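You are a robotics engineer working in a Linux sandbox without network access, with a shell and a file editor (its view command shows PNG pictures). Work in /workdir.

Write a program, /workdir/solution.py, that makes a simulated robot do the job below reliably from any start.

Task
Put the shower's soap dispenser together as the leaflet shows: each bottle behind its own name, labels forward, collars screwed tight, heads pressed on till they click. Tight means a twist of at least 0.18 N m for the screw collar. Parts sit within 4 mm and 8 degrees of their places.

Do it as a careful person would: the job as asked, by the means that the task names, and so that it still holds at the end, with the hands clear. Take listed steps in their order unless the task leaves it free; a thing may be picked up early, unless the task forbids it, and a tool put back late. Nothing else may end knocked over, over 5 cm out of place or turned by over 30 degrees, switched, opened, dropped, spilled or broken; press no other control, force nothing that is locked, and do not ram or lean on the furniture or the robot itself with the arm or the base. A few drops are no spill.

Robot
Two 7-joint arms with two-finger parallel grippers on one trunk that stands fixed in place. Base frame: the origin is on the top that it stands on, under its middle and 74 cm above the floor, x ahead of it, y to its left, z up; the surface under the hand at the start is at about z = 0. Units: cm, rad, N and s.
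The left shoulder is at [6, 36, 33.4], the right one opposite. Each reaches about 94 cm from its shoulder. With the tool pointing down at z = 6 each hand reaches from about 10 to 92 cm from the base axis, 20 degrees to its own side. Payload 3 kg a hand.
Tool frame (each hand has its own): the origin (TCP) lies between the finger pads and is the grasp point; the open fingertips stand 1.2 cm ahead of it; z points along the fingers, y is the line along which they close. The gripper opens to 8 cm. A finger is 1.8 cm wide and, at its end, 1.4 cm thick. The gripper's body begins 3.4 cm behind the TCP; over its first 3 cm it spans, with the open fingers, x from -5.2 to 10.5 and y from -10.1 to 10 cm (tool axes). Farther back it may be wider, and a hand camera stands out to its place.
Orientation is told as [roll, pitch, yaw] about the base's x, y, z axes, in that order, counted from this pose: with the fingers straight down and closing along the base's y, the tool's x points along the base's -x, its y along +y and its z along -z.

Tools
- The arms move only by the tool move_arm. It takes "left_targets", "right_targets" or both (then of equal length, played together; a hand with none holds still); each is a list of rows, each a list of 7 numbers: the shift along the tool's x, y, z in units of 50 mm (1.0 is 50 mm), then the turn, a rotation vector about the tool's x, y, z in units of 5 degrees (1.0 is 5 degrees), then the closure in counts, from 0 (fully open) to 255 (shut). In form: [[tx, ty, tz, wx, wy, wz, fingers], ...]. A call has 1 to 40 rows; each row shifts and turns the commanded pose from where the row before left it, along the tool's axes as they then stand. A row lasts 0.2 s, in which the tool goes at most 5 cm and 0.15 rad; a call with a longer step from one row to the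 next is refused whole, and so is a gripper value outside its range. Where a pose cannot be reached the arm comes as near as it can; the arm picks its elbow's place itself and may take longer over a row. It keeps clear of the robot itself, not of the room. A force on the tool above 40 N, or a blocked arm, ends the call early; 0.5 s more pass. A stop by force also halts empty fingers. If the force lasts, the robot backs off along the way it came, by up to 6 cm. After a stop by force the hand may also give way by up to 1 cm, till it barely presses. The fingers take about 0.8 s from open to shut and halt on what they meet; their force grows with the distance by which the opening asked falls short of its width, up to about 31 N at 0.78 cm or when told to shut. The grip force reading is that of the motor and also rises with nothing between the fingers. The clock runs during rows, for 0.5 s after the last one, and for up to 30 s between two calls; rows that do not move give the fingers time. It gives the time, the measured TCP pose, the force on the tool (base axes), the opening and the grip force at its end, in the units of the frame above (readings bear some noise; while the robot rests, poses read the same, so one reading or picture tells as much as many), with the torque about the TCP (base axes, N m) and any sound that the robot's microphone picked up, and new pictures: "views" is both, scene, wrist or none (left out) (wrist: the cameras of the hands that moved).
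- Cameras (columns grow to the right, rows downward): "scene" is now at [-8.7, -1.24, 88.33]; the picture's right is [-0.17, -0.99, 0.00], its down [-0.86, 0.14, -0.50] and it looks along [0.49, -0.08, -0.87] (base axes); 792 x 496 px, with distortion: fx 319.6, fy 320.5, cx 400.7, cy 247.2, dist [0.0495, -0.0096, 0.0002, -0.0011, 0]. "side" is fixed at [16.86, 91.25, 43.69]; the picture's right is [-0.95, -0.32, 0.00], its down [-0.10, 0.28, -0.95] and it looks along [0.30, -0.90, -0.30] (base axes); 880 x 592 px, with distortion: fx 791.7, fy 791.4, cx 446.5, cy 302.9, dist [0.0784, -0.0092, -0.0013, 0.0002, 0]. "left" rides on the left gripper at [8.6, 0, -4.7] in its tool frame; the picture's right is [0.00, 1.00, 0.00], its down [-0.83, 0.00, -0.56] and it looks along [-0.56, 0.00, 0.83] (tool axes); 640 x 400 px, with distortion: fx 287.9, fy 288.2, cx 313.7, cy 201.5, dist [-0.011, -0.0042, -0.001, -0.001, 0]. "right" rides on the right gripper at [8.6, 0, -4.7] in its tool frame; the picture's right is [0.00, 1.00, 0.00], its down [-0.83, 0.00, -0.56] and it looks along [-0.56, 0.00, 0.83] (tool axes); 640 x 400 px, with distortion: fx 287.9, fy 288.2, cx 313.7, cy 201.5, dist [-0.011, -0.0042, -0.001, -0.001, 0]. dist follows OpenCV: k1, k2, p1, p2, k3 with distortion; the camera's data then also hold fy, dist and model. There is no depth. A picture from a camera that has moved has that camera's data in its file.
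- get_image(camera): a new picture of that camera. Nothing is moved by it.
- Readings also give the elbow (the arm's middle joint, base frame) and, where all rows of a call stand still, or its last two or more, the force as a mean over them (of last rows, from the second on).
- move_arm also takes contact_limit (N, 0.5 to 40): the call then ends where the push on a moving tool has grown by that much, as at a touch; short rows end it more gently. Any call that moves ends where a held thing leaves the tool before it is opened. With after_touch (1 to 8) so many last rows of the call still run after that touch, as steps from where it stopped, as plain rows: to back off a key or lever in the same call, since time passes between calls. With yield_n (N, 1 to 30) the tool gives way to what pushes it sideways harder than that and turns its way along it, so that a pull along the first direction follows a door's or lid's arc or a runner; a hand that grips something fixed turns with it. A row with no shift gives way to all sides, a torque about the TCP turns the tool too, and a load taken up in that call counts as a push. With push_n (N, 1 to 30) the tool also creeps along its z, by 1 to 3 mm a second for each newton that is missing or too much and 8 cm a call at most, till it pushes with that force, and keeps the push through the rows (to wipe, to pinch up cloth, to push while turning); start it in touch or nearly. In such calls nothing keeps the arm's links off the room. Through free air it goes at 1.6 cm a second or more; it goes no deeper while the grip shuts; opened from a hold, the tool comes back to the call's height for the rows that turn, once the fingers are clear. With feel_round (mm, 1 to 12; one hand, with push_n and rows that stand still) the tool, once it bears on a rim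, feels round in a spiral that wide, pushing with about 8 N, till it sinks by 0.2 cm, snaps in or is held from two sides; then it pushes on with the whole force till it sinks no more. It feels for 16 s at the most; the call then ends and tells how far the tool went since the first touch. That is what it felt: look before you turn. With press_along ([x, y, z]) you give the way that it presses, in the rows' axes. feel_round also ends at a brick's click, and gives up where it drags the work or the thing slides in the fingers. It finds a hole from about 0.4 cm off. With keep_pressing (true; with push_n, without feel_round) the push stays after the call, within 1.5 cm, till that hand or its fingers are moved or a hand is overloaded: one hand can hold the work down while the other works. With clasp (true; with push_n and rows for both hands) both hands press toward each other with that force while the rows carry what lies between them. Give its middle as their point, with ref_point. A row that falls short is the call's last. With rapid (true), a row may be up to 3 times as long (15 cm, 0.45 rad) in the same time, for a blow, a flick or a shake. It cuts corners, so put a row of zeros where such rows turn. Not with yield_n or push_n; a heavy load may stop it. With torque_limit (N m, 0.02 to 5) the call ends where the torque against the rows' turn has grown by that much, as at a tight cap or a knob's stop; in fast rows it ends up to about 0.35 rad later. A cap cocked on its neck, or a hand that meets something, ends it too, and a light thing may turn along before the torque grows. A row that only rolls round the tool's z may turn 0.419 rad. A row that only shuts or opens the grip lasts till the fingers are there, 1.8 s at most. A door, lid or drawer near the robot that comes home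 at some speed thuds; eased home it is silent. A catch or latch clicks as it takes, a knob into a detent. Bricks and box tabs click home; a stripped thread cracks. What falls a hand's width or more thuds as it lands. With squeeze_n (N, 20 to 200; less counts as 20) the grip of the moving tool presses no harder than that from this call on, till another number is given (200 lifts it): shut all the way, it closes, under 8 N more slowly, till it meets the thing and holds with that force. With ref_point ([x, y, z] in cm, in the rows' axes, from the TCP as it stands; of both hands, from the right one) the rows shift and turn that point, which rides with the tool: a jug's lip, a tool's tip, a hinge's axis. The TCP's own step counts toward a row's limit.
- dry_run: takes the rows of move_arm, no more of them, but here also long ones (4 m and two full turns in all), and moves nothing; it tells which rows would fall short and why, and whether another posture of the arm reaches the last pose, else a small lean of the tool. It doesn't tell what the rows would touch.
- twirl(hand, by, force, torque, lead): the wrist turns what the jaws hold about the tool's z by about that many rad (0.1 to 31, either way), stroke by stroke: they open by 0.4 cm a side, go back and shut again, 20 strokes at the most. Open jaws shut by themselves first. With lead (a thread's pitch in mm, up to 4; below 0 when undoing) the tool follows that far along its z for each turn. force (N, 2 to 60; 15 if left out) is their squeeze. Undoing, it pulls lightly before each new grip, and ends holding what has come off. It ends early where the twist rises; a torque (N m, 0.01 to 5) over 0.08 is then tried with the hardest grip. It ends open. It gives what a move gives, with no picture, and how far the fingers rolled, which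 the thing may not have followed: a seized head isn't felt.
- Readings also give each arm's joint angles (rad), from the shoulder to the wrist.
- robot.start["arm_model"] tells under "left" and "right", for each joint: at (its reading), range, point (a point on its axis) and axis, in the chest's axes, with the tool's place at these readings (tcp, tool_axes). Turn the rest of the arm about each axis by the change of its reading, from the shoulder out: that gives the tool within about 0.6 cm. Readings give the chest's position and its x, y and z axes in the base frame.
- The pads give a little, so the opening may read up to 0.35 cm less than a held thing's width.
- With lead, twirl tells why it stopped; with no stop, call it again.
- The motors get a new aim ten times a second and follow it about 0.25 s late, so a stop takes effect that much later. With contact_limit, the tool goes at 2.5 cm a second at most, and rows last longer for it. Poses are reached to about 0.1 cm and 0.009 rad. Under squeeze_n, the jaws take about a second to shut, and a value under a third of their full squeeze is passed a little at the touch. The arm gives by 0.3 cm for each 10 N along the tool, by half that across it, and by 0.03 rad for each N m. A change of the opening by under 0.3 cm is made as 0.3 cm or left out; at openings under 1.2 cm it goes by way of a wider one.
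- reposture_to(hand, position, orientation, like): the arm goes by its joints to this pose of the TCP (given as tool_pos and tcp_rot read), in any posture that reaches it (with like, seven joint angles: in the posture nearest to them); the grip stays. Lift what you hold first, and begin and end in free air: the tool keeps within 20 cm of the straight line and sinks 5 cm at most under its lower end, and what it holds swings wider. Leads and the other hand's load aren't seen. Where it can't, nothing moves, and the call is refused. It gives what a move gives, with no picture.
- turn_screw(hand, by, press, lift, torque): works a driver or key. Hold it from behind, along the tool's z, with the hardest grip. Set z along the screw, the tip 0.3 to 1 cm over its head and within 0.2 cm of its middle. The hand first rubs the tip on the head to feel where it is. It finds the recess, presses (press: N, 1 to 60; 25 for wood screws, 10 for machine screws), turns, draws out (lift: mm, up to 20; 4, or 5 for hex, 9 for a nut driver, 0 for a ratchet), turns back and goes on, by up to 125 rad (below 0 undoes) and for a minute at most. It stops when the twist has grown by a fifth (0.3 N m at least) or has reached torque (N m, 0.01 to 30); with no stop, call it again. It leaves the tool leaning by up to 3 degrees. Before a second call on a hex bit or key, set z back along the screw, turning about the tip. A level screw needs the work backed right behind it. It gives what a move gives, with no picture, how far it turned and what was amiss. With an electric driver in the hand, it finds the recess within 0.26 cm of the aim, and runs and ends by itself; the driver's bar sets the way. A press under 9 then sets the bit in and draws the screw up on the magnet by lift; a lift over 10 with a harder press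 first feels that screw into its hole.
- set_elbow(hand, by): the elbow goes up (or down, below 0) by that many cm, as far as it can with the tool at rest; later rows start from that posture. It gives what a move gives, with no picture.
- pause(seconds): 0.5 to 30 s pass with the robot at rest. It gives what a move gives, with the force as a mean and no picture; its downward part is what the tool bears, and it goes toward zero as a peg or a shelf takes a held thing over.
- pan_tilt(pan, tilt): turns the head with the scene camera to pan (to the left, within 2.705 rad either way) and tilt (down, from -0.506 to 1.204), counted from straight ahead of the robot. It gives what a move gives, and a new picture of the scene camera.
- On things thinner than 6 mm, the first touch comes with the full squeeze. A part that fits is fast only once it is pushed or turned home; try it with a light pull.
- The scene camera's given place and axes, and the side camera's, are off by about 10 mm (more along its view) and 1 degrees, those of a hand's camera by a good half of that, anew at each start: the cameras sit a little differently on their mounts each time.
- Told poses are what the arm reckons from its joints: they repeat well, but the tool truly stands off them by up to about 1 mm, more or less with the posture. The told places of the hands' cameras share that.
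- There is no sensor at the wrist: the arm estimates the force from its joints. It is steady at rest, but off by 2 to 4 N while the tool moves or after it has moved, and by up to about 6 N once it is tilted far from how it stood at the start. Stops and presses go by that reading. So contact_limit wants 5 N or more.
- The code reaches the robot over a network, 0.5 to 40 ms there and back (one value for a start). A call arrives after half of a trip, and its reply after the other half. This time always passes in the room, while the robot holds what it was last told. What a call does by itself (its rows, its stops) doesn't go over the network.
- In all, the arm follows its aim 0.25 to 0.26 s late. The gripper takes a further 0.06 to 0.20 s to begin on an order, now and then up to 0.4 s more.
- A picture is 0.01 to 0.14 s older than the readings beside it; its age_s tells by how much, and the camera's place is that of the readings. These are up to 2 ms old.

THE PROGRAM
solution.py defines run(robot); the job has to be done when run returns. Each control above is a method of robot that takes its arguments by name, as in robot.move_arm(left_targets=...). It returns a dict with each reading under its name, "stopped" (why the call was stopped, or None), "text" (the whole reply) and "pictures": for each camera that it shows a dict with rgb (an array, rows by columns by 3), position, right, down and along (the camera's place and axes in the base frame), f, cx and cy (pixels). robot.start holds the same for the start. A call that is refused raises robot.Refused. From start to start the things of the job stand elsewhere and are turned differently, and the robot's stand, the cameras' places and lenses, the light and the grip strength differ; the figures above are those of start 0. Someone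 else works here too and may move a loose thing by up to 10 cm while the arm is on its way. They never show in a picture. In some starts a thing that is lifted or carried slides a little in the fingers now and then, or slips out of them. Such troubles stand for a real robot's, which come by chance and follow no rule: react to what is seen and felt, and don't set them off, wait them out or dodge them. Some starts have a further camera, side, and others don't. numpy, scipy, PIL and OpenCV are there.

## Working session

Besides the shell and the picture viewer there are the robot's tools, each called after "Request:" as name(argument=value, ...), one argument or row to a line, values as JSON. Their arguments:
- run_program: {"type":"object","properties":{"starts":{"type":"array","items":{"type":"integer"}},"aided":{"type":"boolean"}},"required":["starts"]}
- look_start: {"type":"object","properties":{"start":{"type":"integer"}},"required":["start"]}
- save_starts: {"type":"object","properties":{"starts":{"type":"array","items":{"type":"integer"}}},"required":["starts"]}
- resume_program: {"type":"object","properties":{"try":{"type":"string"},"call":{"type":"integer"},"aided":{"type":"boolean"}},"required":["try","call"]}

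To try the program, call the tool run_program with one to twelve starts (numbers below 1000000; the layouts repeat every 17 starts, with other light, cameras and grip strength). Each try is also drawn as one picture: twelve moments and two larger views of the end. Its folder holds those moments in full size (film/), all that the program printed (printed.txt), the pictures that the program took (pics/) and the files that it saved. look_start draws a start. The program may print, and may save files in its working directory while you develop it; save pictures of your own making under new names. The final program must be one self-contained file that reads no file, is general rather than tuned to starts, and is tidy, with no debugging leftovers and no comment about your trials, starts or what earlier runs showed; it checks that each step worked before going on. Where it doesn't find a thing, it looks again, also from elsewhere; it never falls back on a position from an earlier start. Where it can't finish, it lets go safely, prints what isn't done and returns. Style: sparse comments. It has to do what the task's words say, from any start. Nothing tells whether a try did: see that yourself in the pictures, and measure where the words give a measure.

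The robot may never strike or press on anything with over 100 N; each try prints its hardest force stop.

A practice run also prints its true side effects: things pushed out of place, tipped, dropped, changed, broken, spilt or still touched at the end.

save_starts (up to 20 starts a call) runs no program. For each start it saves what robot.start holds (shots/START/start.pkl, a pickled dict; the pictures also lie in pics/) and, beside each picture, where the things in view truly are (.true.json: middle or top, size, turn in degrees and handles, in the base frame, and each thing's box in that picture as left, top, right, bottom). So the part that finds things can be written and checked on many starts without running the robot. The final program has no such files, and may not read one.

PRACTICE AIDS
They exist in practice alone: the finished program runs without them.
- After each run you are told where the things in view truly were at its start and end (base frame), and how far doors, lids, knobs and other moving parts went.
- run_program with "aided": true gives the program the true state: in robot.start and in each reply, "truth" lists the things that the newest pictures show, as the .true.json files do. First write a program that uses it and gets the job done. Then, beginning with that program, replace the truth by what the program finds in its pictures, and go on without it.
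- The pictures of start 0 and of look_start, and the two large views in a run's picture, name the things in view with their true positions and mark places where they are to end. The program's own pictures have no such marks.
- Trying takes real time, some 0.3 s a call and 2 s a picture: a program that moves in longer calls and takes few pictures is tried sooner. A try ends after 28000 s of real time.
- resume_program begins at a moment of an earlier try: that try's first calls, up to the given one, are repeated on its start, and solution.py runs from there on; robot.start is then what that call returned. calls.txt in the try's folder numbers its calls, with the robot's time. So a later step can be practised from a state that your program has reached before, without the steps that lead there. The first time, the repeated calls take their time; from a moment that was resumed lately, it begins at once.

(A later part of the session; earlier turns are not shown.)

```bash
cd /workdir && cat dev/b_motion.py
```

```text
# ---------------------------------------------------------------- moving

MOUNT = frame(8.57, 0.0, -4.81, pitch=-34.23) @ frame(yaw=90)
TOUCH = 6.0
SEEDS = [(0.0, 0.0), (0.7, 0.0), (-0.7, 0.0), (0.0, 1.3), (0.0, -1.3)]


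class Stuck(Exception):
    """The job cannot go on."""


class Slipped(Exception):
    """A step has failed, and has to be begun again."""


def crowding(gap):
    return np.where(gap > 0, 1 / (np.abs(gap) + 0.3) - 0.3, np.inf)


def vantages(target, distance, yaws, leans):
    """Tool poses from which the hand's camera looks at the target."""
    poses = np.array([pointing(0, 0, 0, yaw, lean) for yaw, lean in product(yaws, leans)])
    cameras = poses @ MOUNT
    return shifted(poses, np.asarray(target) - distance * cameras[:, :3, 2] - cameras[:, :3, 3])


class Rig:
    """The robot, its latest readings and what is known of the room."""

    def __init__(self, robot):
        self.robot, self.reading, self.things, self.last_seen = robot, robot.start, [], {}
        self.arms = [Arm(self, "left", 1), Arm(self, "right", -1)]

    def call(self, control, **arguments):
        reply = getattr(self.robot, control)(**arguments)
        if "left_tool_pos" in reply:
            self.reading = reply
        return reply

    def solids(self, *but):
        fixed = [(block, np.eye(4)) for block in FIXTURES]
        return fixed + [solid for thing in self.things if thing not in but for solid in thing.solids()]

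    def lose(self, thing):
        self.last_seen[thing] = thing.pose
        thing.set(None)

    def unknown_height(self):
        """How high the things may reach whose places are not known."""
        return max([27.0 if thing.kind == "leaflet" else 18.6 for thing in self.things if thing.pose is None], default=0.0)

    def obstacles(self, *but):
        height = self.unknown_height()
        return self.solids(*but) + [(Block(84, 125, 0, height, x=40), np.eye(4))] * (height > 0)

    def other(self, arm):
        return self.arms[arm is self.arms[0]]


class Arm:
    def __init__(self, rig, name, side):
        self.rig, self.name, self.chain = rig, name, Chain(rig.robot.start, name)
        self.closure = 0
        self.load, self.load_width, self.fix = None, 0.0, np.eye(4)
        self.home = pointing(20.0, side * 78.0, 45.0, side * 70.0)
        self.home_posture = self.chain.solve(self.home[None], self.chain.guess(self.home[None]))[0][0]

    def read(self, key):
        return self.rig.reading[f"{self.name}_{key}"]

    @property
    def pose(self):
        roll, pitch, yaw = np.degrees(self.read("tcp_rot"))
        return frame(*self.read("tool_pos"), yaw, pitch, roll) @ DOWN

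    @property
    def joints(self):
        return np.array(self.read("joint angles"))

    @property
    def width(self):
        return self.read("width")

    def hand_gaps(self, poses, width, solids, loaded=False):
        blocks = PALM + fingers(width)
        skin = [PALM_SKIN] + [block.skin(0.9) for block in fingers(width)]
        if loaded and self.load:
            skin.append(carry(self.load.place, self.load.skin))
        hand = carry_all(poses, np.vstack(skin))
        tips = carry_all(inv(poses), [carry(T @ block.pose, block.half * UP) for block, T in solids])
        return np.min([clearance(hand, 0.0, solids), 10 * (hand[..., 2].min(1) - 0.1),
                       clearance(tips, 0.0, [(block, np.eye(4)) for block in blocks])], 0)

    def arm_gaps(self, postures, solids, other_posture):
        balls, radii = self.chain.balls(postures)
        theirs, their_radii = self.rig.other(self).chain.balls(other_posture[None], whole=True)
        to_other = np.linalg.norm(balls[:, :, None] - theirs, axis=-1) - radii[:, None] - their_radii
        return np.min([clearance(balls, radii, solids), to_other.min((1, 2)) - 1, (balls[..., 2] - radii).min(1)], 0)

    def aloft(self, T, height):
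        """Poses taken up to that height, and toward where the arm is at ease."""
        rise = np.maximum(height - T[..., 2, 3:], 0.0)
        way = (T[..., :3, 3] - 12 * T[..., :3, 2] - self.chain.points[0]) * [1, 1, 0]
        radius = np.linalg.norm(way, axis=-1, keepdims=True)
        return shifted(T, rise * UP + unit(way) * np.clip(np.clip(radius, 36, 66) - radius, -rise / 2, rise / 2))

    def rate(self, poses, width, solids, rise=0.0, height=0.0, least=0.2):
        """The cost of each pose, reached from a height and straight down at last, and the posture to start in."""
        near = raised(poses, rise)
        top, parked = self.aloft(near, height), self.rig.other(self).home_posture
        path = [raised(poses, z) for z in np.linspace(0, rise, int(np.ceil(rise / 3.5)) + 1)]
        path += [near + f * (top - near) for f in (0.3, 0.65, 1.0) if (top != near).any()]
        room = np.where(np.linalg.norm(poses[:, :3, 3] - self.chain.points[1], axis=1) < 97, least + 3.0, 0.0)
        for stage in path:
            ok = room > least
            if ok.any():
                room[ok] = np.minimum(room[ok], self.hand_gaps(stage[ok], width, solids))
        costs, postures = np.full(len(poses), np.inf), np.zeros((len(poses), 7))
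        for seed in SEEDS:
            left = np.flatnonzero((room > least) & (costs > 0.8))
            if len(left):
                q, cost, gap = self.chain.guess(poses[left], *seed), 0.0, least + 3.0
                for stage, rounds in ((poses, 22), (near, 8), (top, 8)):
                    q, strain = self.chain.solve(stage[left], q, rounds)
                    cost, gap = cost + strain / 2, np.minimum(gap, self.arm_gaps(q, solids, parked))
                cost = cost + crowding(gap - least)
                better = cost < costs[left] - 0.05
                costs[left[better]], postures[left[better]] = cost[better], q[better]
        return costs + crowding(room - least), postures

    def rows(self, path):
        steps = inv(path[:-1]) @ path[1:]
        turns = Rotation.from_matrix(steps[:, :3, :3]).as_rotvec(degrees=True)
        return [[*row, self.closure] for row in (np.c_[steps[:, :3, 3], turns] / 5).tolist()]

    def send(self, rows, **options):
        return self.rig.call("move_arm", **{f"{self.name}_targets": rows}, **options)

    def still(self, count):
        return count * [[0.0] * 6 + [self.closure]]

    def look(self):
        reply = self.send(self.still(2), views="wrist")
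        self.check_load()
        return View(reply["pictures"][self.name], self)

    def arrive(self, goal, reply):
        self.check_load(reply)
        distance, angle = apart(goal, self.pose)
        return not reply["stopped"] and distance < 0.7 and angle < 3

    def check_load(self, reply=None):
        if self.load and (self.width < self.load_width / 2 or reply and "left the tool" in str(reply["stopped"])):
            thing, self.load = self.load, None
            self.rig.lose(thing)
            raise Slipped(f"the {thing.name} has slipped out of the {self.name} hand")

    def line(self, goal, step=4.0, **options):
        rows = self.rows(between(self.pose, goal, step))
        for first in range(0, len(rows), 40):
            reply = self.send(rows[first:first + 40], **options)
            if reply["stopped"]:
                break
        return self.arrive(goal, reply)

    def rise(self, height, step=3.0):
        return self.line(raised(self.pose, height), step)

    def lower(self, depth, limit=TOUCH):
        """Go down gently; True if nothing was met."""
        return self.line(raised(self.pose, -depth), 0.5, contact_limit=limit)

    def push(self, depth):
        """Aim that much lower, whatever is met."""
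        return self.send(self.rows(between(self.pose, raised(self.pose, -depth), 0.2)))

    def feel(self, force):
        """Feel round for the way down, and push on with that force."""
        return self.send(self.still(3), push_n=force, feel_round=4, press_along=(-self.pose[2, :3]).tolist())

    def can_reach(self, *goals):
        rows = [row for a, b in zip((self.pose, *goals), goals) for row in self.rows(between(a, b, 4.0))]
        if len(rows) > 40:
            rows = self.rows(np.array([self.pose, *goals]))
        return "fall short" not in self.rig.call("dry_run", **{f"{self.name}_targets": rows})["text"]

    def grip(self, width):
        self.closure = int(round(np.clip(255 * (1 - width / 8.0), 0, 255)))
        self.send(self.still(1))

    def route(self, goal, posture):
        """The lowest clear way: straight up, across by the joints, straight down."""
        solids, other, routes = self.rig.obstacles(self.load), self.rig.other(self).joints, []
        for height in (0, 14, 18, 22, 26, 30, 35, 40, 46, 52):
            ends = np.array([self.aloft(self.pose, height), self.aloft(goal, height)])
            (first, last), strain = self.chain.solve(ends, np.array([self.joints, posture]))
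            if np.isfinite(strain).all():
                swing = np.linspace(first, last, 31)
                legs = np.vstack([np.linspace(self.joints, first, 6)[1:], np.linspace(last, posture, 6)[:-1]])
                gaps = [min(self.hand_gaps(self.chain.forward(q)[2], self.width, solids, True).min(),
                            self.arm_gaps(q, solids, other).min()) for q in (swing, legs)]
                routes.append((min(gaps[0], 8 * gaps[1]), ends, swing))
                if routes[-1][0] > 3.5:
                    break
        if not routes or max(route[0] for route in routes) < 0.8:
            raise Slipped(f"no clear way for the {self.name} arm")
        return max(routes, key=lambda route: route[0])[1:]

    def swing(self, postures, goal):
        """Follow the postures in stretches that are nearly straight, so that the arm takes no other way."""
        tools = self.chain.forward(postures)[2]
        places, middle = tools[:, :3, 3], len(postures) // 2
        bow = np.linalg.norm(places - np.linspace(places[0], places[-1], len(places)), axis=1).max()
        if middle > 3 and (bow > 15 or places[:, 2].min() < places[[0, -1], 2].min() - 3.5):
            return self.swing(postures[:middle + 1], tools[middle]) and self.swing(postures[middle:], goal)
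        turn = Rotation.from_matrix((goal @ DOWN)[:3, :3]).as_euler("xyz")
        try:
            reply = self.rig.call("reposture_to", hand=self.name, position=goal[:3, 3].tolist(),
                                  orientation=turn.tolist(), like=postures[-1].tolist())
        except self.rig.robot.Refused:
            stages = [*tools[6:-1:6], goal]
            return self.can_reach(*stages) and all(self.line(T) for T in stages)
        return self.arrive(goal, reply)

    def travel(self, goal, posture):
        self.rig.other(self).park()
        self.cross(goal, posture)

    def surface(self):
        """Come up from among things whose places are not known."""
        skin = np.vstack([PALM_SKIN, [0, 0, 1.5]] + ([carry(self.load.place, self.load.skin)] if self.load else []))
        lack = self.rig.unknown_height() + 3 - carry(self.pose, skin)[:, 2].min()
        if self.rig.unknown_height() and lack > 0:
            self.line(self.aloft(self.pose, self.pose[2, 3] + lack), 3.0)

    def cross(self, goal, posture):
        self.surface()
        (first, last), postures = self.route(goal, posture)
        there = apart(first, self.pose)[0] < 0.3 or self.line(first)
        if np.abs(postures[-1] - postures[0]).max() < 0.25:
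            there = there and self.line(last)
        else:
            there = there and self.swing(postures, last)
        if not (there and (apart(last, goal)[0] < 0.01 or self.line(goal, 3.0))):
            raise Slipped(f"the {self.name} hand did not get where it was to go")

    def visit(self, poses, extra=0.0):
        """Go to the easiest of these poses, if any can be had."""
        costs, postures = self.rate(poses, 8.0, self.rig.obstacles(self.load), least=2.0)
        costs = costs + extra + 0.15 * np.abs(postures - self.joints).sum(1)
        for best in np.argsort(costs)[:3]:
            if np.isfinite(costs[best]):
                try:
                    self.travel(poses[best], postures[best])
                    return True
                except Slipped as trouble:
                    print(trouble)
        return False

    def park(self):
        if apart(self.pose, self.home)[0] > 8:
            self.cross(self.home, self.home_posture)


# ---------------------------------------------------------------- choosing a grasp

# How far a thing is lifted straight up when taken, and lowered straight down into its place.
LIFT = {"tray": 4.0, "bottle": 7.0, "pump": 13.0, "collar": 3.5, "head": 3.5}
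ENTRY = {"tray": 2.6, "bottle": 4.4, "pump": 12.3, "collar": 5.8, "head": 2.3}
WIDEN, RELEASE, RETREAT, HOVER = 2.2, 1.0, 6.0, 15.0
Grasps = namedtuple("Grasps", "tools widths costs alike firm")
Plan = namedtuple("Plan", "cost arm grasp width pick goal place final")


@cache
def grasps(kind):
    """Tool poses in the thing's frame. Those that hold it alike, by its symmetry, share a number."""
    if kind == "tray":
        groups = [([(x, 0, 2.3, 0), (-x, 0, 2.3, 180)], 3.8, cost) for x, cost in ((-3, 0), (-5, 1), (0, 4), (3, 5))]
    elif kind == "bottle":
        groups = [([(0, 0, z, yaw)], 5.0, z - 9.6) for z in (9.6, 10.3) for yaw in (0, 90, 180, 270)]
    elif kind == "head":
        groups = [([(0, 0, 1.5, yaw + off)], 2.15, abs(off) / 40) for off in (0, 15, -15, 30, -30) for yaw in (90, 270)]
        groups += [([(0, -1.53, 1.7, yaw + off)], 5.2, 2 + abs(off) / 10) for off in (0, 10, -10) for yaw in (0, 180)]
    else:
        z, width = (2.4, 1.12) if kind == "pump" else (1.7, 3.35)
        groups = [([(0, 0, z, yaw) for yaw in range(0, 360, 15)], width, 0.0)]
    rows = [(pointing(x, y, max(z, 1.7) if lean else z, yaw, lean), width, cost + (lean / 20) ** 2, number, y == 0)
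            for number, (lean, (spots, width, cost)) in enumerate(product((0, 15, 30, 45, -15, -30), groups))
            for x, y, z, yaw in spots]
    return Grasps(*(np.array(column) for column in zip(*rows)))


class Planner:
    def __init__(self, rig):
        self.rig, self.barred = rig, []

    def options(self, thing, pose, taking):
        """For each arm, the cost and the hovering posture of each grasp of the thing at that pose."""
        every, others = grasps(thing.kind), self.rig.solids(thing)
        tools, solids = pose @ every.tools, others + [(block, pose) for block in thing.shape if block.solid]
        rise, play = (LIFT[thing.kind], WIDEN) if taking else (max(ENTRY[thing.kind], RETREAT), RELEASE)
        skin, found = carry(pose, thing.skin)[::3], []
        for arm in self.rig.arms:
            cost, postures = np.full(len(tools), np.inf), np.zeros((len(tools), 7))
            for width in set(every.widths[every.firm | taking]):
                some = every.widths == width
                cost[some], postures[some] = arm.rate(tools[some], width + play, solids, rise, HOVER)
            eyes = arm.aloft(raised(tools, rise), HOVER) if taking else raised(tools, ENTRY[thing.kind])
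            for i in np.flatnonzero(np.isfinite(cost)):
                cost[i] += 3 * hidden(skin, (eyes[i] @ MOUNT)[:3, 3], others).mean() ** 2
            for barred_arm, tool in self.barred:
                if barred_arm is arm:
                    cost[np.abs(tools - tool).max((1, 2)) < 0.2] = np.inf
            found.append((cost, postures))
        return found

    def match(self, thing, takes, goal, puts, final):
        every, plans = grasps(thing.kind), []
        for arm, (take, first), (put, last) in zip(self.rig.arms, takes, puts):
            total = (take + every.costs)[:, None] + put + 0.12 * np.abs(first[:, None] - last).sum(2)
            total[every.alike[:, None] != every.alike] = np.inf
            i, j = np.unravel_index(total.argmin(), total.shape)
            end = goal @ every.tools[j] @ inv(every.tools[i])
            plans.append(Plan(total[i, j], arm, every.tools[i], every.widths[i], first[i], end, last[j], final))
        return min(plans, key=lambda plan: plan.cost)

    def free_spots(self, thing):
        spots = np.array([(x, y, 2.0) for x in range(22, 60, 3) for y in range(-45, 46, 3)])
        room = clearance(spots[:, None], 0.0, self.rig.solids(thing)) - np.abs(thing.skin[:, :2]).max()
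        merit = np.minimum(room, 11) - 0.12 * np.abs(spots[:, 1]) - 0.1 * np.abs(spots[:, 0] - 38)
        chosen = []
        for i in np.argsort(-merit):
            if room[i] > 2 and all(np.linalg.norm(spots[i, :2] - spot) > 9 for spot in chosen):
                chosen.append(spots[i, :2])
        return chosen[:5]

    def detour(self, thing, takes, goal, puts):
        """The first half of the best way by a free spot on the table, at the cost of the whole way."""
        plans = []
        for spot in self.free_spots(thing):
            for yaw in range(0, {"tray": 180, "collar": 1}.get(thing.kind, 360), 60):
                stop = frame(*spot, 0.0, yaw)
                there = self.options(thing, stop, True)
                first, second = self.match(thing, takes, stop, there, False), self.match(thing, there, goal, puts, True)
                plans.append(first._replace(cost=first.cost + second.cost + 2))
            if min(plan.cost for plan in plans) < np.inf:
                break
        return plans

    def plan(self, things, goal):
        """The easiest of these like things to take to the goal, and the way."""
        puts, tried = self.options(things[0], goal, False), []
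        for thing in things:
            takes = self.options(thing, thing.pose, True)
            tried.append((self.match(thing, takes, goal, puts, True), thing, takes))
            if tried[-1][0].cost < 4.5:
                break
        plans = [(plan, thing) for plan, thing, _ in tried]
        if min(plan.cost for plan, _ in plans) > 10 and things[0].kind != "pump":
            _, thing, takes = min(tried, key=lambda entry: min((cost + grasps(entry[1].kind).costs).min() for cost, _ in entry[2]))
            plans += [(plan, thing) for plan in self.detour(thing, takes, goal, puts)]
        plan, thing = min(plans, key=lambda entry: entry[0].cost)
        if not np.isfinite(plan.cost):
            raise Stuck(f"no hand can take the {thing.name} to its place")
        return thing, plan
```

```bash
cd /workdir && cat dev/c_vision.py
```

```text
# ---------------------------------------------------------------- seeing

Edges = namedtuple("Edges", "points normals tints")
Found = namedtuple("Found", "pose score seen")
TURNS = {"tray": 180, "stand": 180, "bottle": 90, "collar": 1, "pump": 1}


def sample(image, pixels):
    flat = pixels.reshape(-1, pixels.shape[-2], 2).astype(np.float32)
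    values = cv2.remap(image, flat[..., 0], flat[..., 1], cv2.INTER_LINEAR, borderMode=cv2.BORDER_REPLICATE)
    return values.reshape(pixels.shape[:-1] + image.shape[2:])


def slopes(image, blur):
    """The gradient, levelled off so that a clear edge has a length of nearly one."""
    smooth = cv2.GaussianBlur(image, (0, 0), blur)
    slope = np.dstack([cv2.Sobel(smooth, cv2.CV_32F, 1, 0), cv2.Sobel(smooth, cv2.CV_32F, 0, 1)]) * (0.3 * blur + 0.15)
    return slope / np.sqrt(slope[..., :1] ** 2 + slope[..., 1:] ** 2 + np.float32(0.03))


class View:
    def __init__(self, picture, arm):
        self.arm, self.lens, self.tinted = arm, picture, {}
        self.told = shifted(np.eye(4), picture["position"])
        self.told[:3, :3] = Rotation.from_matrix(np.array([picture[k] for k in ("right", "down", "along")]).T).as_matrix()
        self.rgb = cv2.GaussianBlur(picture["rgb"].astype(np.float32), (0, 0), 0.6)
        self.tool = self.told @ inv(MOUNT)
        self.fingers = [(block, self.tool) for block in fingers(arm.width)]
        self.free = np.ones(self.rgb.shape[:2], np.float32)
        for block, T in self.fingers:
            cv2.fillConvexPoly(self.free, cv2.convexHull(self.project(carry(T, block.corners)).astype(np.int32)), 0.0)

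    @property
    def camera(self):
        return self.told @ self.arm.fix

    def image(self, tint):
        if tint not in self.tinted:
            logs = np.log(self.rgb + 20)
            self.tinted[tint] = np.dstack([logs, logs.min(2), logs.max(2)]) @ np.float32(tint)
        return self.tinted[tint]

    def project(self, points, camera=None):
        seen = carry(inv(self.camera if camera is None else camera), points)
        x, y = np.moveaxis(np.clip(seen[..., :2] / np.maximum(seen[..., 2:], 0.05), -2, 2), -1, 0)
        k1, k2, p1, p2, k3 = self.lens.get("dist", np.zeros(5))
        r = np.minimum(x * x + y * y, 2.5)
        gain = 1 + r * (k1 + r * (k2 + r * k3))
        u = self.lens["f"] * (x * gain + 2 * p1 * x * y + p2 * (r + 2 * x * x)) + self.lens["cx"]
        v = self.lens.get("fy", self.lens["f"]) * (y * gain + 2 * p2 * x * y + p1 * (r + 2 * y * y)) + self.lens["cy"]
        return np.stack([u, v], -1)

    def inside(self, pixels):
        return ((pixels > 4) & (pixels < np.array(self.rgb.shape[1::-1]) - 5)).all(-1)

    def shows(self, points, solids):
        shown = self.inside(self.project(points))
        if shown.any():
            shown[shown] = ~hidden(points[shown], self.camera[:3, 3], solids + self.fingers)
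        return shown

    def patch(self, face, xs, zs, solids):
        """The logs of red, green and blue on a face that looks along its -y, if the view shows it."""
        points = carry(face, np.array([(x, 0.0, z) for x in xs for z in zs]))
        shown = self.shows(points, solids)
        if shown.mean() > 0.4 and unit(self.camera[:3, 3] - points.mean(0)) @ -face[:3, 1] > 0.22:
            return np.log(sample(self.rgb, self.project(points[shown])) + 20).mean(0)


def outline(thing, pose, camera, spacing):
    """Points along the thing's edges, in its own frame, and the way out of it in the picture."""
    eye, parts = carry(inv(pose), camera[:3, 3]), [(np.zeros((0, 3)), np.zeros((0, 2)), np.zeros((0, 5)))]
    for block in thing.shape:
        seen = carry(inv(camera) @ pose, block.corners)
        way = eye - block.pose[:3, 3]
        facing = block.solid or (unit(way) @ block.pose[:3, 2] > 0.15 and np.linalg.norm(way) < block.within)
        if block.tint is None or seen[:, 2].min() < 1 or not facing:
            continue
        flat = seen[:, :2] / seen[:, 2:]
        ring = cv2.convexHull(flat.astype(np.float32), returnPoints=False)[:, 0]
        sides = flat[np.roll(ring, -1)] - flat[ring]
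        marks = np.r_[0, np.linalg.norm(sides, axis=1).cumsum()]
        place = np.interp(np.arange(0, 0.999 * marks[-1], max(spacing, marks[-1] / 1500)), marks, np.arange(len(marks)))
        side, part = place.astype(int), place[:, None] % 1
        a, b = ring[side], np.roll(ring, -1)[side]
        near, far = (1 - part) / seen[a, 2:], part / seen[b, 2:]
        points = (near * block.corners[a] + far * block.corners[b]) / (near + far)
        normals = unit(sides[side, ::-1] * [1, -1])
        others = [(other, np.eye(4)) for other in thing.shape if other.solid and other is not block]
        keep = ~hidden(points, eye, others, 0.03)
        if block.solid:
            keep &= ~hidden(points, 2 * points - eye, [solid for solid in others if solid[0].tint == block.tint], -0.05)
        parts.append((points[keep], normals[keep], np.tile(block.tint, (keep.sum(), 1))))
    return Edges(*map(np.vstack, zip(*parts)))


def edges_in(view, thing, pose, solids):
    edges = outline(thing, pose, view.camera, 0.011)
    shown = view.shows(carry(pose, edges.points), solids)
    return Edges(*(column[shown] for column in edges))


def by_tint(edges):
    return [(tint, (edges.tints == tint).all(1)) for tint in set(map(tuple, edges.tints.tolist()))]


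def measure(view, edges, pixels):
    """How far out from each pixel the edge truly lies, and how clear it is."""
    steps = np.arange(-4.5, 4.6, 0.5)
    probes = pixels[:, None] + steps[:, None] * edges.normals[:, None]
    levels = np.zeros(probes.shape[:2])
    for tint, some in by_tint(edges):
        levels[some] = sample(view.image(tint), probes[some])
    colours = sample(view.rgb, probes)
    clear = np.clip((levels[:, :-4] - levels[:, 4:]) / 0.09 - 0.15, 0, 1)
    steep = np.linalg.norm(colours[:, :-4] - colours[:, 4:], axis=2)
    peaks = (steep[:, 1:-1] >= steep[:, :-2]) & (steep[:, 1:-1] > steep[:, 2:])
    merit = peaks * (clear * np.sqrt(steep) * np.exp(-steps[2:-2] ** 2 / 10))[:, 1:-1]
    each, best = np.arange(len(pixels)), merit.argmax(1) + 1
    before, at, after = (steep[each, best + k] for k in (-1, 0, 1))
    shift = np.clip(0.25 * (after - before) / np.maximum(2 * at - before - after, 1e-6), -0.25, 0.25)
    return steps[best + 2] + shift, clear[each, best] * (merit.max(1) > 0)


class Match:
    """A thing's edges in one view, and how they move with each way in which its pose is free."""

    def __init__(self, view, thing, pose, solids, pivot, freedoms):
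        self.view, self.edges = view, edges_in(view, thing, pose, solids)
        points = carry(pose, self.edges.points)
        self.pixels = view.project(points)
        nudged = [view.project(carry(pivot @ twist(way / 100) @ inv(pivot), points)) for way in freedoms]
        self.moves = 100 * (np.stack(nudged, -1) - self.pixels[..., None])
        self.across = np.einsum("nd,ndk->nk", self.edges.normals, self.moves)

    def scores(self, trials, blur, every):
        total = np.zeros(len(trials))
        for tint, some in by_tint(self.edges):
            some = np.flatnonzero(some)[::every]
            pixels = self.pixels[some] + np.einsum("ndk,tk->tnd", self.moves[some], trials, optimize=True)
            total -= np.einsum("tnd,nd->t", sample(slopes(self.view.image(tint), blur), pixels), self.edges.normals[some])
        return total * every


def fit(thing, views, solids, guess, doubt, pivot=None):
    """The pose near the guess at which the thing's edges meet those in the views.

    doubt tells how far off the guess may be, along (cm) and about (degrees) the pivot's axes."""
    pivot = guess if pivot is None else pivot
    freedoms = np.diag(np.r_[doubt[:3], np.radians(doubt[3:])])[np.flatnonzero(doubt)]
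    amount, reach, rounds = np.zeros(len(freedoms)), np.inf, 0
    while True:
        pose = pivot @ twist(amount @ freedoms) @ inv(pivot) @ guess
        matches = [Match(view, thing, pose, solids, pivot @ twist(amount @ freedoms), freedoms) for view in views]
        matches = [match for match in matches if len(match.pixels) > 5]
        if not matches:
            return Found(guess, 0.0, 0)
        across = np.vstack([match.across for match in matches])
        _, spread, axes = np.linalg.svd(across / np.sqrt(len(across)), full_matrices=False)
        spans = np.minimum(1.2 * spread, reach)
        if spans.max() > 1.6:
            step = next(s for s in 1.1 ** np.arange(80) if np.prod(2 * np.round(spans / s) + 1) < 2500)
            grid = [np.arange(-n, n + 1) * step for n in np.round(spans / step)]
            trials = np.array(list(product(*grid))) / np.maximum(spread, 1e-6) @ axes
            every = len(across) // 130 + 1
            scores = sum(match.scores(trials, np.clip(0.55 * step, 0.8, 9), every) for match in matches) / len(across)
            amount = amount + trials[(scores - 0.04 * ((amount + trials) ** 2).sum(1)).argmax()]
            reach = min(1.3 * step, 0.6 * spans.max())
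            continue
        offsets, clear = map(np.concatenate, zip(*(measure(m.view, m.edges, m.pixels) for m in matches)))
        if rounds == 4:
            return Found(pose, (clear * np.exp(-(offsets / 1.6) ** 4)).mean(), len(offsets))
        change = np.zeros(len(amount))
        for scale in (1.5, 0.8, 0.6):
            weights = clear / (1 + ((offsets - across @ change) / scale) ** 2) * 2 / max(len(offsets), 15)
            normal = across.T @ (weights[:, None] * across) + np.eye(len(amount))
            change = np.linalg.solve(normal, across.T @ (weights * offsets) - amount)
        amount, reach, rounds = amount + change, 0.0, rounds + 1


def scan(thing, views, region, lie):
    """Poses on the table, lying so, at which the views show something like the thing's upper edges."""
    radius = np.linalg.norm(carry(lie, thing.skin)[:, :2], axis=1).max()
    cell = float(np.clip(radius / 22, 0.22, 1.0))
    edges = outline(thing, lie, frame(z=70.0, roll=180), max(radius / 400, 0.005))
    points, normals = carry(lie, edges.points), np.c_[edges.normals * [1, -1], np.zeros(len(edges.normals))]
    pad = int(radius / cell) + 3
    xs, ys = (np.arange(low - pad * cell, high + pad * cell, cell) for low, high in (region[:2], region[2:]))
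    ground, shape = np.stack(np.meshgrid(xs, ys, 0.0), -1)[:, :, 0], (len(ys) - 2 * pad, len(xs) - 2 * pad)
    keys, layers = [(tuple(tint), round(z / cell) * cell) for tint, z in zip(edges.tints.tolist(), points[:, 2])], {}
    for tint, z in set(keys):
        total, count = 0.0, 0.0
        for view in views:
            pixels, grain = view.project(ground + z * UP), cell * view.lens["f"] / view.camera[2, 3]
            flat = sample(cv2.GaussianBlur(view.image(tint), (0, 0), 0.4 * grain), pixels)
            shown = view.inside(pixels) * sample(view.free, pixels)
            total, count = total + np.moveaxis(slopes(flat, 1.0), 2, 0) * shown, count + shown
        layers[tint, z] = np.ascontiguousarray(total / np.maximum(count, 1), np.float32)
    turns = TURNS.get(thing.kind, 360) if abs(lie[2, 2]) > 0.99 else 360
    best, best_yaw = np.zeros(shape, np.float32), np.zeros(shape)
    for yaw in np.arange(0, turns, np.degrees(2.2 * cell / radius)):
        total, cells = np.zeros(shape, np.float32), np.round(carry(frame(yaw=yaw), points) / cell).astype(int) + pad
        for key, (i, j, _), (nx, ny, _) in zip(keys, cells, np.float32(carry(frame(yaw=yaw), normals))):
            layer = layers[key][:, j:j + shape[0], i:i + shape[1]]
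            total -= nx * layer[0] + ny * layer[1]
        best_yaw[total > best], best = yaw, np.maximum(best, total)
    peaks = np.argwhere((best == maximum_filter(best, int(2.0 / cell) | 1)) & (best > 0.12 * len(keys)))
    return [(best[j, i] / len(keys), frame(xs[i + pad], ys[j + pad], 0.0, best_yaw[j, i]) @ lie) for j, i in peaks]


def calibrate(caddy, views, solids):
    """Find how each hand's camera truly sits on its mount, from many views of the caddy."""
    sightings, arms = [], list(dict.fromkeys(view.arm for view in views))
    for view in views:
        found = fit(caddy, [view], solids, caddy.pose, (2.0, 2.0, 0, 0, 0, 4))
        found = fit(caddy, [view], solids, found.pose, (0.5, 0.5, 1.0, 2, 2, 2))
        if found.score > 0.5 and found.seen > 60:
            edges = edges_in(view, caddy, found.pose, solids)
            pixels = view.project(carry(found.pose, edges.points))
            offsets, clear = measure(view, edges, pixels)
            sightings.append((view, edges, pixels + offsets[:, None] * edges.normals, clear * np.sqrt(30 / len(clear))))

    def misfit(x):
        pose, fixes, own = caddy.pose @ frame(x[0], x[1], 0.0, x[2]), x[3:15].reshape(2, 6), x[15:].reshape(-1, 6)
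        errors = [(fixes / np.repeat([2.0, 0.04], 3)).ravel(), (own / np.repeat([0.08, 0.003], 3)).ravel()]
        for (view, edges, pixels, weights), slack in zip(sightings, own):
            camera = view.told @ twist(fixes[arms.index(view.arm)] + slack)
            off = ((view.project(carry(pose, edges.points), camera) - pixels) * edges.normals).sum(1)
            errors.append(weights * off / (1 + (off / 0.7) ** 2) ** 0.25)
        return np.concatenate(errors)

    x = least_squares(misfit, np.zeros(15 + 6 * len(sightings)), x_scale="jac", max_nfev=25).x
    caddy.set(caddy.pose @ frame(x[0], x[1], 0.0, x[2]))
    for arm, fix in zip(arms, x[3:15].reshape(2, 6)):
        arm.fix = twist(fix)
    return [view for view, *_ in sightings]
```

```bash
cd /workdir && cat dev/d_scene.py dev/e_job.py
```

```text
# ---------------------------------------------------------------- keeping track of the things

# The score from which a fit is believed, and how far off a first guess of the turn may be.
SURE = {"caddy": 0.55, "leaflet": 0.5, "stand": 0.5, "tray": 0.55, "bottle": 0.6, "pump": 0.5, "collar": 0.7, "head": 0.62}
SWING = {"caddy": 4, "leaflet": 5, "stand": 5, "tray": 5, "bottle": 12, "pump": 0, "collar": 0, "head": 20}
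HUES = np.array([(-0.6, 1.2, -0.6), (0.35, -0.1, -0.25), (-0.6, -0.2, 0.8)])
SPOTS = [(22, 20), (48, 20), (22, -20), (48, -20)]
MORE_SPOTS = [(35, 0), (18, 0), (55, 0), (35, 38), (35, -38), (58, 38), (58, -38), (20, -45), (20, 45)]
ROUND = np.arange(0, 360, 30)


def around(pose, reach):
    x, y = pose[:2, 3]
    return max(x - reach, TABLE[0]), min(x + reach, TABLE[1]), max(y - reach, TABLE[2]), min(y + reach, TABLE[3])


class Scene:
    def __init__(self, rig):
        self.rig, self.faced = rig, set()
        self.caddy, self.leaflet, self.stand, self.tray = map(Thing, ("caddy", "leaflet", "stand", "tray"))
        self.bottles = {colour: Thing("bottle", colour) for colour in COLOURS}
        self.pumps, self.collars, self.heads = ([Thing(kind) for _ in WELLS] for kind in ("pump", "collar", "head"))
        rig.things = [self.caddy, self.leaflet, self.stand, *self.bottles.values(), self.tray,
                      *self.pumps, *self.collars, *self.heads]

    def lost(self):
        return [thing for thing in self.rig.things if thing.place is None]

    def peer(self, target, distance, yaws, leans, arm=None, extra=0.0):
        """A view of the target, by the hand that holds something or else by the one that is out."""
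        arms = [arm for arm in self.rig.arms if arm.load] or ([arm] if arm else self.rig.arms)
        for arm in sorted(arms, key=lambda arm: np.linalg.norm(arm.pose[:3, 3] - target)):
            if arm.visit(vantages(target, distance, yaws, leans), extra):
                return [arm.look()]
        return []

    def overlook(self, spot, distance=48.0):
        return self.peer(np.r_[spot, 0.0], distance, ROUND, (34, 20))

    def vacant(self, thing, poses):
        core = thing.skin + 0.5 * (thing.skin.mean(0) - thing.skin)
        points = carry_all(np.array(poses), np.vstack([core, thing.shape[0].pose[:3, 3]]))
        return clearance(points, 0.0, self.rig.solids(thing)) > -0.2

    def right_colour(self, thing, pose, views):
        if not thing.colour:
            return True
        faces = [pose @ frame(z=10.4, roll=-90)] + [pose @ frame(z=1.6, yaw=yaw) @ frame(y=-2.5) for yaw in (0, 90, 180, 270)]
        patches = [view.patch(face, (-1.8, 1.8), (-1.0, 0.0, 1.0), self.rig.solids(thing)) for face in faces for view in views]
        patches = [patch for patch in patches if patch is not None]
        return bool(patches) and list(COLOURS)[(HUES @ np.median(patches, 0)).argmax()] == thing.colour

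    def candidates(self, thing, views, region, count):
        """The places in the region that look most like the thing, the best first."""
        poses = [pose for _, pose in sorted(scan(thing, views, region, np.eye(4)), key=lambda peak: -peak[0])[:150]]
        poses = [pose for pose, free in zip(poses, self.vacant(thing, poses)) if free] if poses else []
        play = 3.0 if thing is self.leaflet else 1.0
        doubt, solids = (play, play, 0, 0, 0, SWING[thing.kind]), self.rig.solids(thing)
        fits = [fit(thing, views, solids, pose, doubt) for pose in poses[:count]]
        fits = [found for found in fits if found.score > SURE[thing.kind] and found.seen > 15]
        return sorted(fits, key=lambda found: -found.score * found.seen ** 0.15)

    def search(self, views, things, near=None):
        """Give a pose to each of these lost things that the views show."""
        for name in dict.fromkeys(thing.name for thing in things if thing.kind != "pump"):
            like = [thing for thing in things if thing.name == name]
            for found in self.candidates(like[0], views, TABLE if near is None else around(near, 14), 4 + 2 * len(like)):
                if like and self.vacant(like[0], [found.pose])[0] and self.right_colour(like[0], found.pose, views):
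                    self.faced.discard(like[0])
                    like.pop(0).set(found.pose)

    def survey(self):
        rig, views = self.rig, []
        for arm in rig.arms:
            arm.surface()
        for spot in SPOTS:
            views += self.peer(np.r_[spot, 0.0], 48.0, [0], [34], rig.arms[spot[1] < 0]) or self.overlook(spot)
        for spot in MORE_SPOTS:
            fits = [found for view in views for found in self.candidates(self.caddy, [view], TABLE, 2) if found.seen > 100]
            if fits:
                self.caddy.set(max(fits, key=lambda found: found.score * found.seen ** 0.5).pose)
                break
            views += self.overlook(spot)
        else:
            raise Stuck("the caddy is nowhere to be seen")
        calibrate(self.caddy, views, [])
        self.search(views, [self.leaflet])
        distance, front = 30.0 if self.leaflet.pose is not None else 40.0, yaw_of(self.caddy.pose) + 90
        offsets = np.arange(-45, 46, 15)
        for arm, yaw in product(rig.arms[::-1], (120, 0, -120)):
            views += self.peer(self.caddy.pose[:3, 3] + 3.6 * UP, distance, front + yaw + offsets, (0, 15), arm,
                               np.repeat((offsets / 30) ** 2, 2))
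        calibrate(self.caddy, views, rig.solids(self.caddy))
        self.leaflet.set(None)
        self.search(views, self.lost())
        for index, pump in enumerate(self.pumps):
            pump.base, pump.place = self.stand, frame((index - 1) * PUMP_PITCH, 0.0, STAND_TOP)
        self.recover(views)
        self.order = self.read_names(views)
        return views

    def recover(self, views=()):
        """Look for what is lost: first where it was last seen, then all over the table."""
        views = list(views)
        spots = [(self.rig.last_seen[thing][:2, 3], distance) for distance in (40.0, 50.0) for thing in self.lost()
                 if thing in self.rig.last_seen]
        for spot, distance in spots + [(spot, 48.0) for spot in MORE_SPOTS + SPOTS]:
            if not self.lost():
                return
            fresh = self.overlook(spot, distance)
            views += fresh
            for some in (fresh, views[-4:]) if fresh else ():
                self.search(some, self.lost())
        if self.lost() == [self.leaflet]:
            self.rig.things.remove(self.leaflet)
        if self.lost():
            raise Stuck(f"the {self.lost()[0].name} is nowhere to be seen")

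    def read_names(self, views):
        """The colours of the caddy's name plates, from its left to its right."""
        caddy, fresh = self.caddy, views
        for offset in (0, 35, -35, 60, -60, None):
            totals = dict.fromkeys(permutations(range(3)), 0.0)
            for view in fresh:
                plates = [view.patch(caddy.pose @ frame(x, -6.5), np.linspace(-2.8, 2.8, 15), (1.2, 1.6, 2.0, 2.4),
                                     self.rig.solids()) for x, _ in WELLS]
                for order in totals if all(plate is not None for plate in plates) else ():
                    totals[order] += sum(HUES[hue] @ plate for hue, plate in zip(order, plates))
            second, best = sorted(totals, key=totals.get)[-2:]
            if totals[best] > totals[second] + 0.1:
                return [list(COLOURS)[hue] for hue in best]
            if offset is not None:
                yaws = yaw_of(caddy.pose) + 90 + offset + np.array([0, 10, -10])
                fresh = self.peer(carry(caddy.pose, np.array([0, -6.5, 2])), 32.0, yaws, (0, 12, -12))
        raise Stuck("the names on the caddy cannot be read")

    def label_contrasts(self, bottle, views):
        """For each face, how much paler it is where a label would be; nan if unseen."""
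        contrasts, solids = np.full(4, np.nan), self.rig.solids()
        for side in range(4):
            face = bottle.pose @ frame(yaw=90 * side) @ frame(y=-2.5)
            pairs = [(view.patch(face, (-1.4, -0.5, 0.5, 1.4), (3.7, 4.9, 6.1, 7.4), solids),
                      view.patch(face, (-1.4, 0.0, 1.4), (1.6, 9.2), solids)) for view in views]
            seen = [(label - bare)[bare.argmin()] for label, bare in pairs if label is not None and bare is not None]
            contrasts[side] = np.median(seen) if seen else np.nan
        return contrasts

    def face(self, bottle, views=()):
        """Turn the bottle's frame so that its front is the face with the label."""
        views = list(views)
        for side, lean in product((0, 2, 1, 3), (0, 12)):
            if bottle in self.faced:
                return
            contrasts = self.label_contrasts(bottle, views)
            if np.isnan(contrasts[side]) and not (contrasts > 0.33).any() and np.isnan(contrasts).sum() > 1:
                yaws = yaw_of(bottle.pose) + 90 * side + 90 + np.array([0, 20, -20, 40, -40])
                fresh = self.peer(bottle.pose[:3, 3] + 5 * UP, 28.0, yaws, [lean])
                if fresh and not self.follow(bottle, fresh[0]):
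                    raise Slipped(f"the {bottle.name} has been moved")
                views += fresh
                contrasts = self.label_contrasts(bottle, views)
            if (contrasts > 0.33).any() or np.isnan(contrasts).sum() == 1:
                bottle.set(bottle.pose @ frame(yaw=90 * np.nan_to_num(contrasts, nan=0.33).argmax()), bottle.base)
                self.faced.add(bottle)
        if bottle not in self.faced:
            raise Slipped(f"the label of the {bottle.name} is not to be seen")

    def share_shown(self, thing, view):
        edges = outline(thing, thing.pose, view.camera, 0.02)
        shown = view.shows(carry(thing.pose, edges.points), self.rig.solids(thing))
        return shown.mean() if len(shown) else 0.0

    def follow(self, thing, view):
        """Bring a loose thing's pose up to date. False if it has been moved, or is lost."""
        was, solids = thing.pose, self.rig.solids(thing)
        found = fit(thing, [view], solids, was, (0.6, 0.6, 0, 0, 0, SWING[thing.kind] / 2))
        if found.score < 0.75 and thing.kind != "pump":
            rivals = [rival for rival in self.candidates(thing, [view], around(was, 13), 3)
                      if rival.score > found.score + 0.1 and rival.seen > found.seen / 2
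                      and self.right_colour(thing, rival.pose, [view])]
            if rivals and np.linalg.norm(rivals[0].pose[:3, 3] - was[:3, 3]) > 0.7:
                self.faced.discard(thing)
                thing.set(rivals[0].pose)
                return False
        if found.score < SURE[thing.kind] - 0.15:
            self.rig.lose(thing)
            return False
        thing.set(found.pose, thing.base)
        return True

    def review(self, view, spot, *but):
        """Check the loose things near a spot that the hand is to go to."""
        for thing in self.rig.things:
            loose = thing.base is None and thing.pose is not None and thing is not self.leaflet and thing not in but
            if loose and np.linalg.norm(carry(thing.pose, thing.skin)[:, :2] - spot[:2], axis=1).min() < 22:
                if self.share_shown(thing, view) > 0.6 and not self.follow(thing, view):
                    raise Slipped(f"the {thing.name} has been moved")


# ---------------------------------------------------------------- the job

SPIN = {"tray": 0.7, "bottle": 0.7, "pump": 0, "collar": 0, "head": 6}
SPINS = {"tray": (0, 180), "bottle": (0,), "head": (0,), "pump": range(0, 360, 15), "collar": range(0, 360, 15)}
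TIGHT, TRIES = 0.25, 6


class Job:
    def __init__(self, robot):
        self.rig = Rig(robot)
        self.scene, self.planner = Scene(self.rig), Planner(self.rig)
        self.caddy = self.scene.caddy

    def take(self, thing, plan):
        arm, scene, lift = plan.arm, self.scene, LIFT[thing.kind]

        def tool(height):
            return raised(thing.pose @ plan.grasp, height)

        arm.travel(arm.aloft(tool(lift), HOVER), plan.pick)
        if not arm.can_reach(tool(lift), tool(0.0)):
            self.planner.barred.append((arm, tool(0.0)))
            raise Slipped(f"the {arm.name} hand does not reach the {thing.name} that way")
        view = arm.look()
        scene.review(view, thing.pose[:3, 3], thing)
        self.aim_at(thing, view)
        arm.grip(plan.width + WIDEN)
        there = arm.line(tool(lift), 3.0) and arm.line(tool(3.0), 3.0)
        if there:
            self.aim_at(thing, arm.look())
        if not (there and arm.line(tool(2.6), 1.0) and arm.lower(arm.pose[2, 3] - tool(0.0)[2, 3])):
            raise Slipped(f"the {arm.name} hand met something on its way to the {thing.name}")
        arm.grip(0.0)
        if abs(arm.width - plan.width + 0.1) > 0.35:
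            arm.grip(plan.width + WIDEN)
            raise Slipped(f"the {arm.name} hand missed the {thing.name}")
        thing.set(shifted(thing.pose, ((arm.pose - tool(0.0))[:3, 3] @ arm.pose[:3, 1]) * arm.pose[:3, 1]), arm)
        arm.load, arm.load_width, self.taken_as = thing, arm.width, thing.place
        arm.rise(lift, 1.5)

    def aim_at(self, thing, view):
        if self.scene.share_shown(thing, view) > 0.25 and not self.scene.follow(thing, view):
            raise Slipped(f"the {thing.name} is not where it was")

    def see_hold(self, arm, view):
        """Find how the thing sits in the fingers: as it was taken, unless it has clearly slid."""
        thing, solids = arm.load, self.rig.solids(arm.load)
        pivot, spin = frame(*arm.pose[:3, 3], yaw_of(arm.pose @ frame(yaw=90)) + 90), SPIN[thing.kind]
        firm = fit(thing, [view], solids, arm.pose @ self.taken_as, (0.4, 0.3, 0.07, 0.4, 0.5, spin), pivot)
        slid = fit(thing, [view], solids, arm.pose @ self.taken_as, (0.7, 0.2, 1.0, 0.4, 6, spin), pivot)
        found = slid if slid.score > firm.score + 0.07 and slid.seen > 0.85 * firm.seen else firm
        if found.score > 0.3:
            thing.set(found.pose, arm)
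            if found is slid:
                self.taken_as = thing.place
        return found.score > 0.3

    def see_caddy(self, view):
        if self.scene.share_shown(self.caddy, view) > 0.15 and not self.scene.follow(self.caddy, view):
            raise Slipped("the caddy has been moved")

    def see_part(self, part, view):
        """Find where a part on the caddy stands within its play."""
        found = fit(part, [view], self.rig.solids(part), part.pose, (0.25, 0.25, 0, 0, 0, 0))
        if found.score > 0.45:
            part.set(found.pose, self.caddy)
        return found.score > 0.45

    def bring(self, arm, seat, base, under):
        """Bring the held thing over its seat, and say where that is as the hand's camera sees it."""
        thing, entry = arm.load, ENTRY[arm.load.kind]
        rise = max(entry, RETREAT)
        spins = np.array([frame(yaw=yaw) for yaw in SPINS[thing.kind]])
        goal = seat if base is None else base.pose @ seat
        tools = goal @ spins @ inv(thing.place)
        costs, postures = arm.rate(tools, arm.load_width + RELEASE, self.rig.solids(thing), rise, HOVER, least=0.1)
        tops, skin = raised(tools, entry), carry(goal, thing.skin)[::3]
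        costs += [3 * hidden(skin, (top @ MOUNT)[:3, 3], self.rig.solids(thing)).mean() ** 2 for top in tops]
        best = (costs + 0.12 * np.abs(postures - arm.joints).sum(1)).argmin()
        if not np.isfinite(costs[best]):
            raise Stuck(f"the {arm.name} hand cannot bring the {thing.name} to its place")
        arm.travel(arm.aloft(raised(tools[best], rise), HOVER), postures[best])
        for height in (rise, entry, entry):
            view = arm.look()
            self.scene.review(view, goal[:3, 3], self.caddy)
            if base is not None:
                self.see_caddy(view)
                goal = base.pose @ seat
            if under and self.see_part(under, view):
                goal = shifted(goal, (under.pose - goal)[:3, 3] * [1, 1, 0])
            self.see_hold(arm, view)
            if not arm.line(raised(goal @ spins[best], height) @ inv(thing.place), 2.0):
                raise Slipped(f"the {thing.name} met something over its place")
        return goal @ spins[best]

    def put(self, arm, seat, base=None, under=None):
        thing = arm.load
        for attempt in range(TRIES):
            try:
                self.scene.recover()
                goal = self.bring(arm, seat, base, under)
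                if self.seat(arm, goal, thing.kind == "head" and base is not None):
                    return self.release(arm, goal, base)
                raise Slipped(f"the {thing.name} does not go into its place")
            except Slipped as trouble:
                if not arm.load:
                    raise
                print(trouble)
                arm.rise(ENTRY[thing.kind])
        raise Stuck(f"the {thing.name} does not go into its place")

    def seat(self, arm, goal, snaps):
        """Lower the held thing, feeling for the way if it sticks; True if it is home."""
        thing = arm.load
        arm.lower(thing.pose[2, 3] - goal[2, 3] + 0.4)
        if snaps:
            return self.press(arm) or "snap" in str(arm.feel(28).get("heard"))
        for last in (False, True):
            self.see_hold(arm, arm.look())
            if np.abs((carry(thing.pose, thing.skin) - carry(goal, thing.skin))[:, 2]).max() < 0.45 and thing.pose[2, 3] - goal[2, 3] < 0.27:
                return True
            if not last:
                arm.feel(9)
        return False

    def press(self, arm):
        """Push a head down on its pump till it clicks."""
        rest = arm.read("contact_force")[2]
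        for _ in range(7):
            if "snap" in str(arm.push(0.3).get("heard")):
                arm.push(-0.4)
                return True
            if arm.read("contact_force")[2] - rest > 29:
                break
        arm.push(-1.0)
        return False

    def release(self, arm, goal, base):
        thing, arm.load = arm.load, None
        thing.set(goal, base)
        arm.grip(arm.load_width + RELEASE)
        arm.rise(RETREAT)

    def mount(self, things, seat, under=None):
        """Put one of these like things at its seat on the caddy, and give it back."""
        for attempt in range(2 * TRIES):
            try:
                self.scene.recover()
                loose = [thing for thing in things if thing.base is not self.caddy]
                if things[0].colour:
                    self.scene.face(things[0])
                thing, plan = self.planner.plan(loose, self.caddy.pose @ seat)
                self.take(thing, plan)
                if plan.final:
                    self.put(plan.arm, seat, self.caddy, under)
                    return thing
                self.put(plan.arm, plan.goal)
            except Slipped as trouble:
                print(trouble)
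                for arm in self.rig.arms:
                    if arm.pose[2, 3] < HOVER + 6:
                        arm.rise(RETREAT)
        raise Stuck(f"the {things[0].name} could not be put in its place")

    def screw(self, collar):
        tools = np.array([pointing(*collar.pose[:2, 3], 15.0, yaw) for yaw in range(0, 360, 15)])
        plans = []
        for arm in self.rig.arms:
            costs, postures = arm.rate(tools, 4.6, self.rig.solids(collar), RETREAT, HOVER, least=0.1)
            costs = costs + 0.3 * np.abs(postures[:, 6] + 0.8) + 0.1 * np.abs(postures - arm.joints).sum(1)
            plans.append((costs.min(), arm, tools[costs.argmin()], postures[costs.argmin()]))
        _, arm, tool, posture = min(plans, key=lambda plan: plan[0])
        arm.travel(raised(tool, RETREAT), posture)
        for height in (3.5, 3.5):
            view = arm.look()
            self.see_caddy(view)
            self.see_part(collar, view)
            tool = shifted(tool, (collar.pose - tool)[:3, 3] * [1, 1, 0])
            arm.line(raised(tool, height), 2.0)
        arm.grip(4.6)
        arm.lower(arm.pose[2, 3] - tool[2, 3])
        for by in (21.0, 4.0, 4.0):
            reply = self.rig.call("twirl", hand=arm.name, by=by, lead=10 * THREAD_LEAD, force=20, torque=TIGHT)
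            if "twist" in str(reply["stopped"]):
                break
        else:
            raise Stuck("a collar does not get tight")
        arm.closure = int(255 * (1 - arm.width / 8))
        collar.set(raised(collar.pose, COLLAR_END - collar.pose[2, 3]), self.caddy)
        arm.rise(RETREAT)

    def run(self):
        scene = self.scene
        views = scene.survey()
        for bottle in scene.bottles.values():
            scene.face(bottle, views)
        self.mount([scene.tray], frame(0.0, SLOT_Y, TRAY_Z))
        bottles = [self.mount([scene.bottles[colour]], frame(*well, BOTTLE_Z)) for colour, well in zip(scene.order, WELLS)]
        pumps = [self.mount(scene.pumps, frame(*well, PUMP_Z), bottle) for well, bottle in zip(WELLS, bottles)]
        for well, bottle in zip(WELLS, bottles):
            self.screw(self.mount(scene.collars, frame(*well, COLLAR_START), bottle))
        for well, pump in zip(WELLS, pumps):
            self.mount(scene.heads, frame(*well, HEAD_END), pump)
        for arm in self.rig.arms:
            arm.park()


def run(robot):
    try:
        Job(robot).run()
    except Stuck as trouble:
        print("Not done:", trouble)
```

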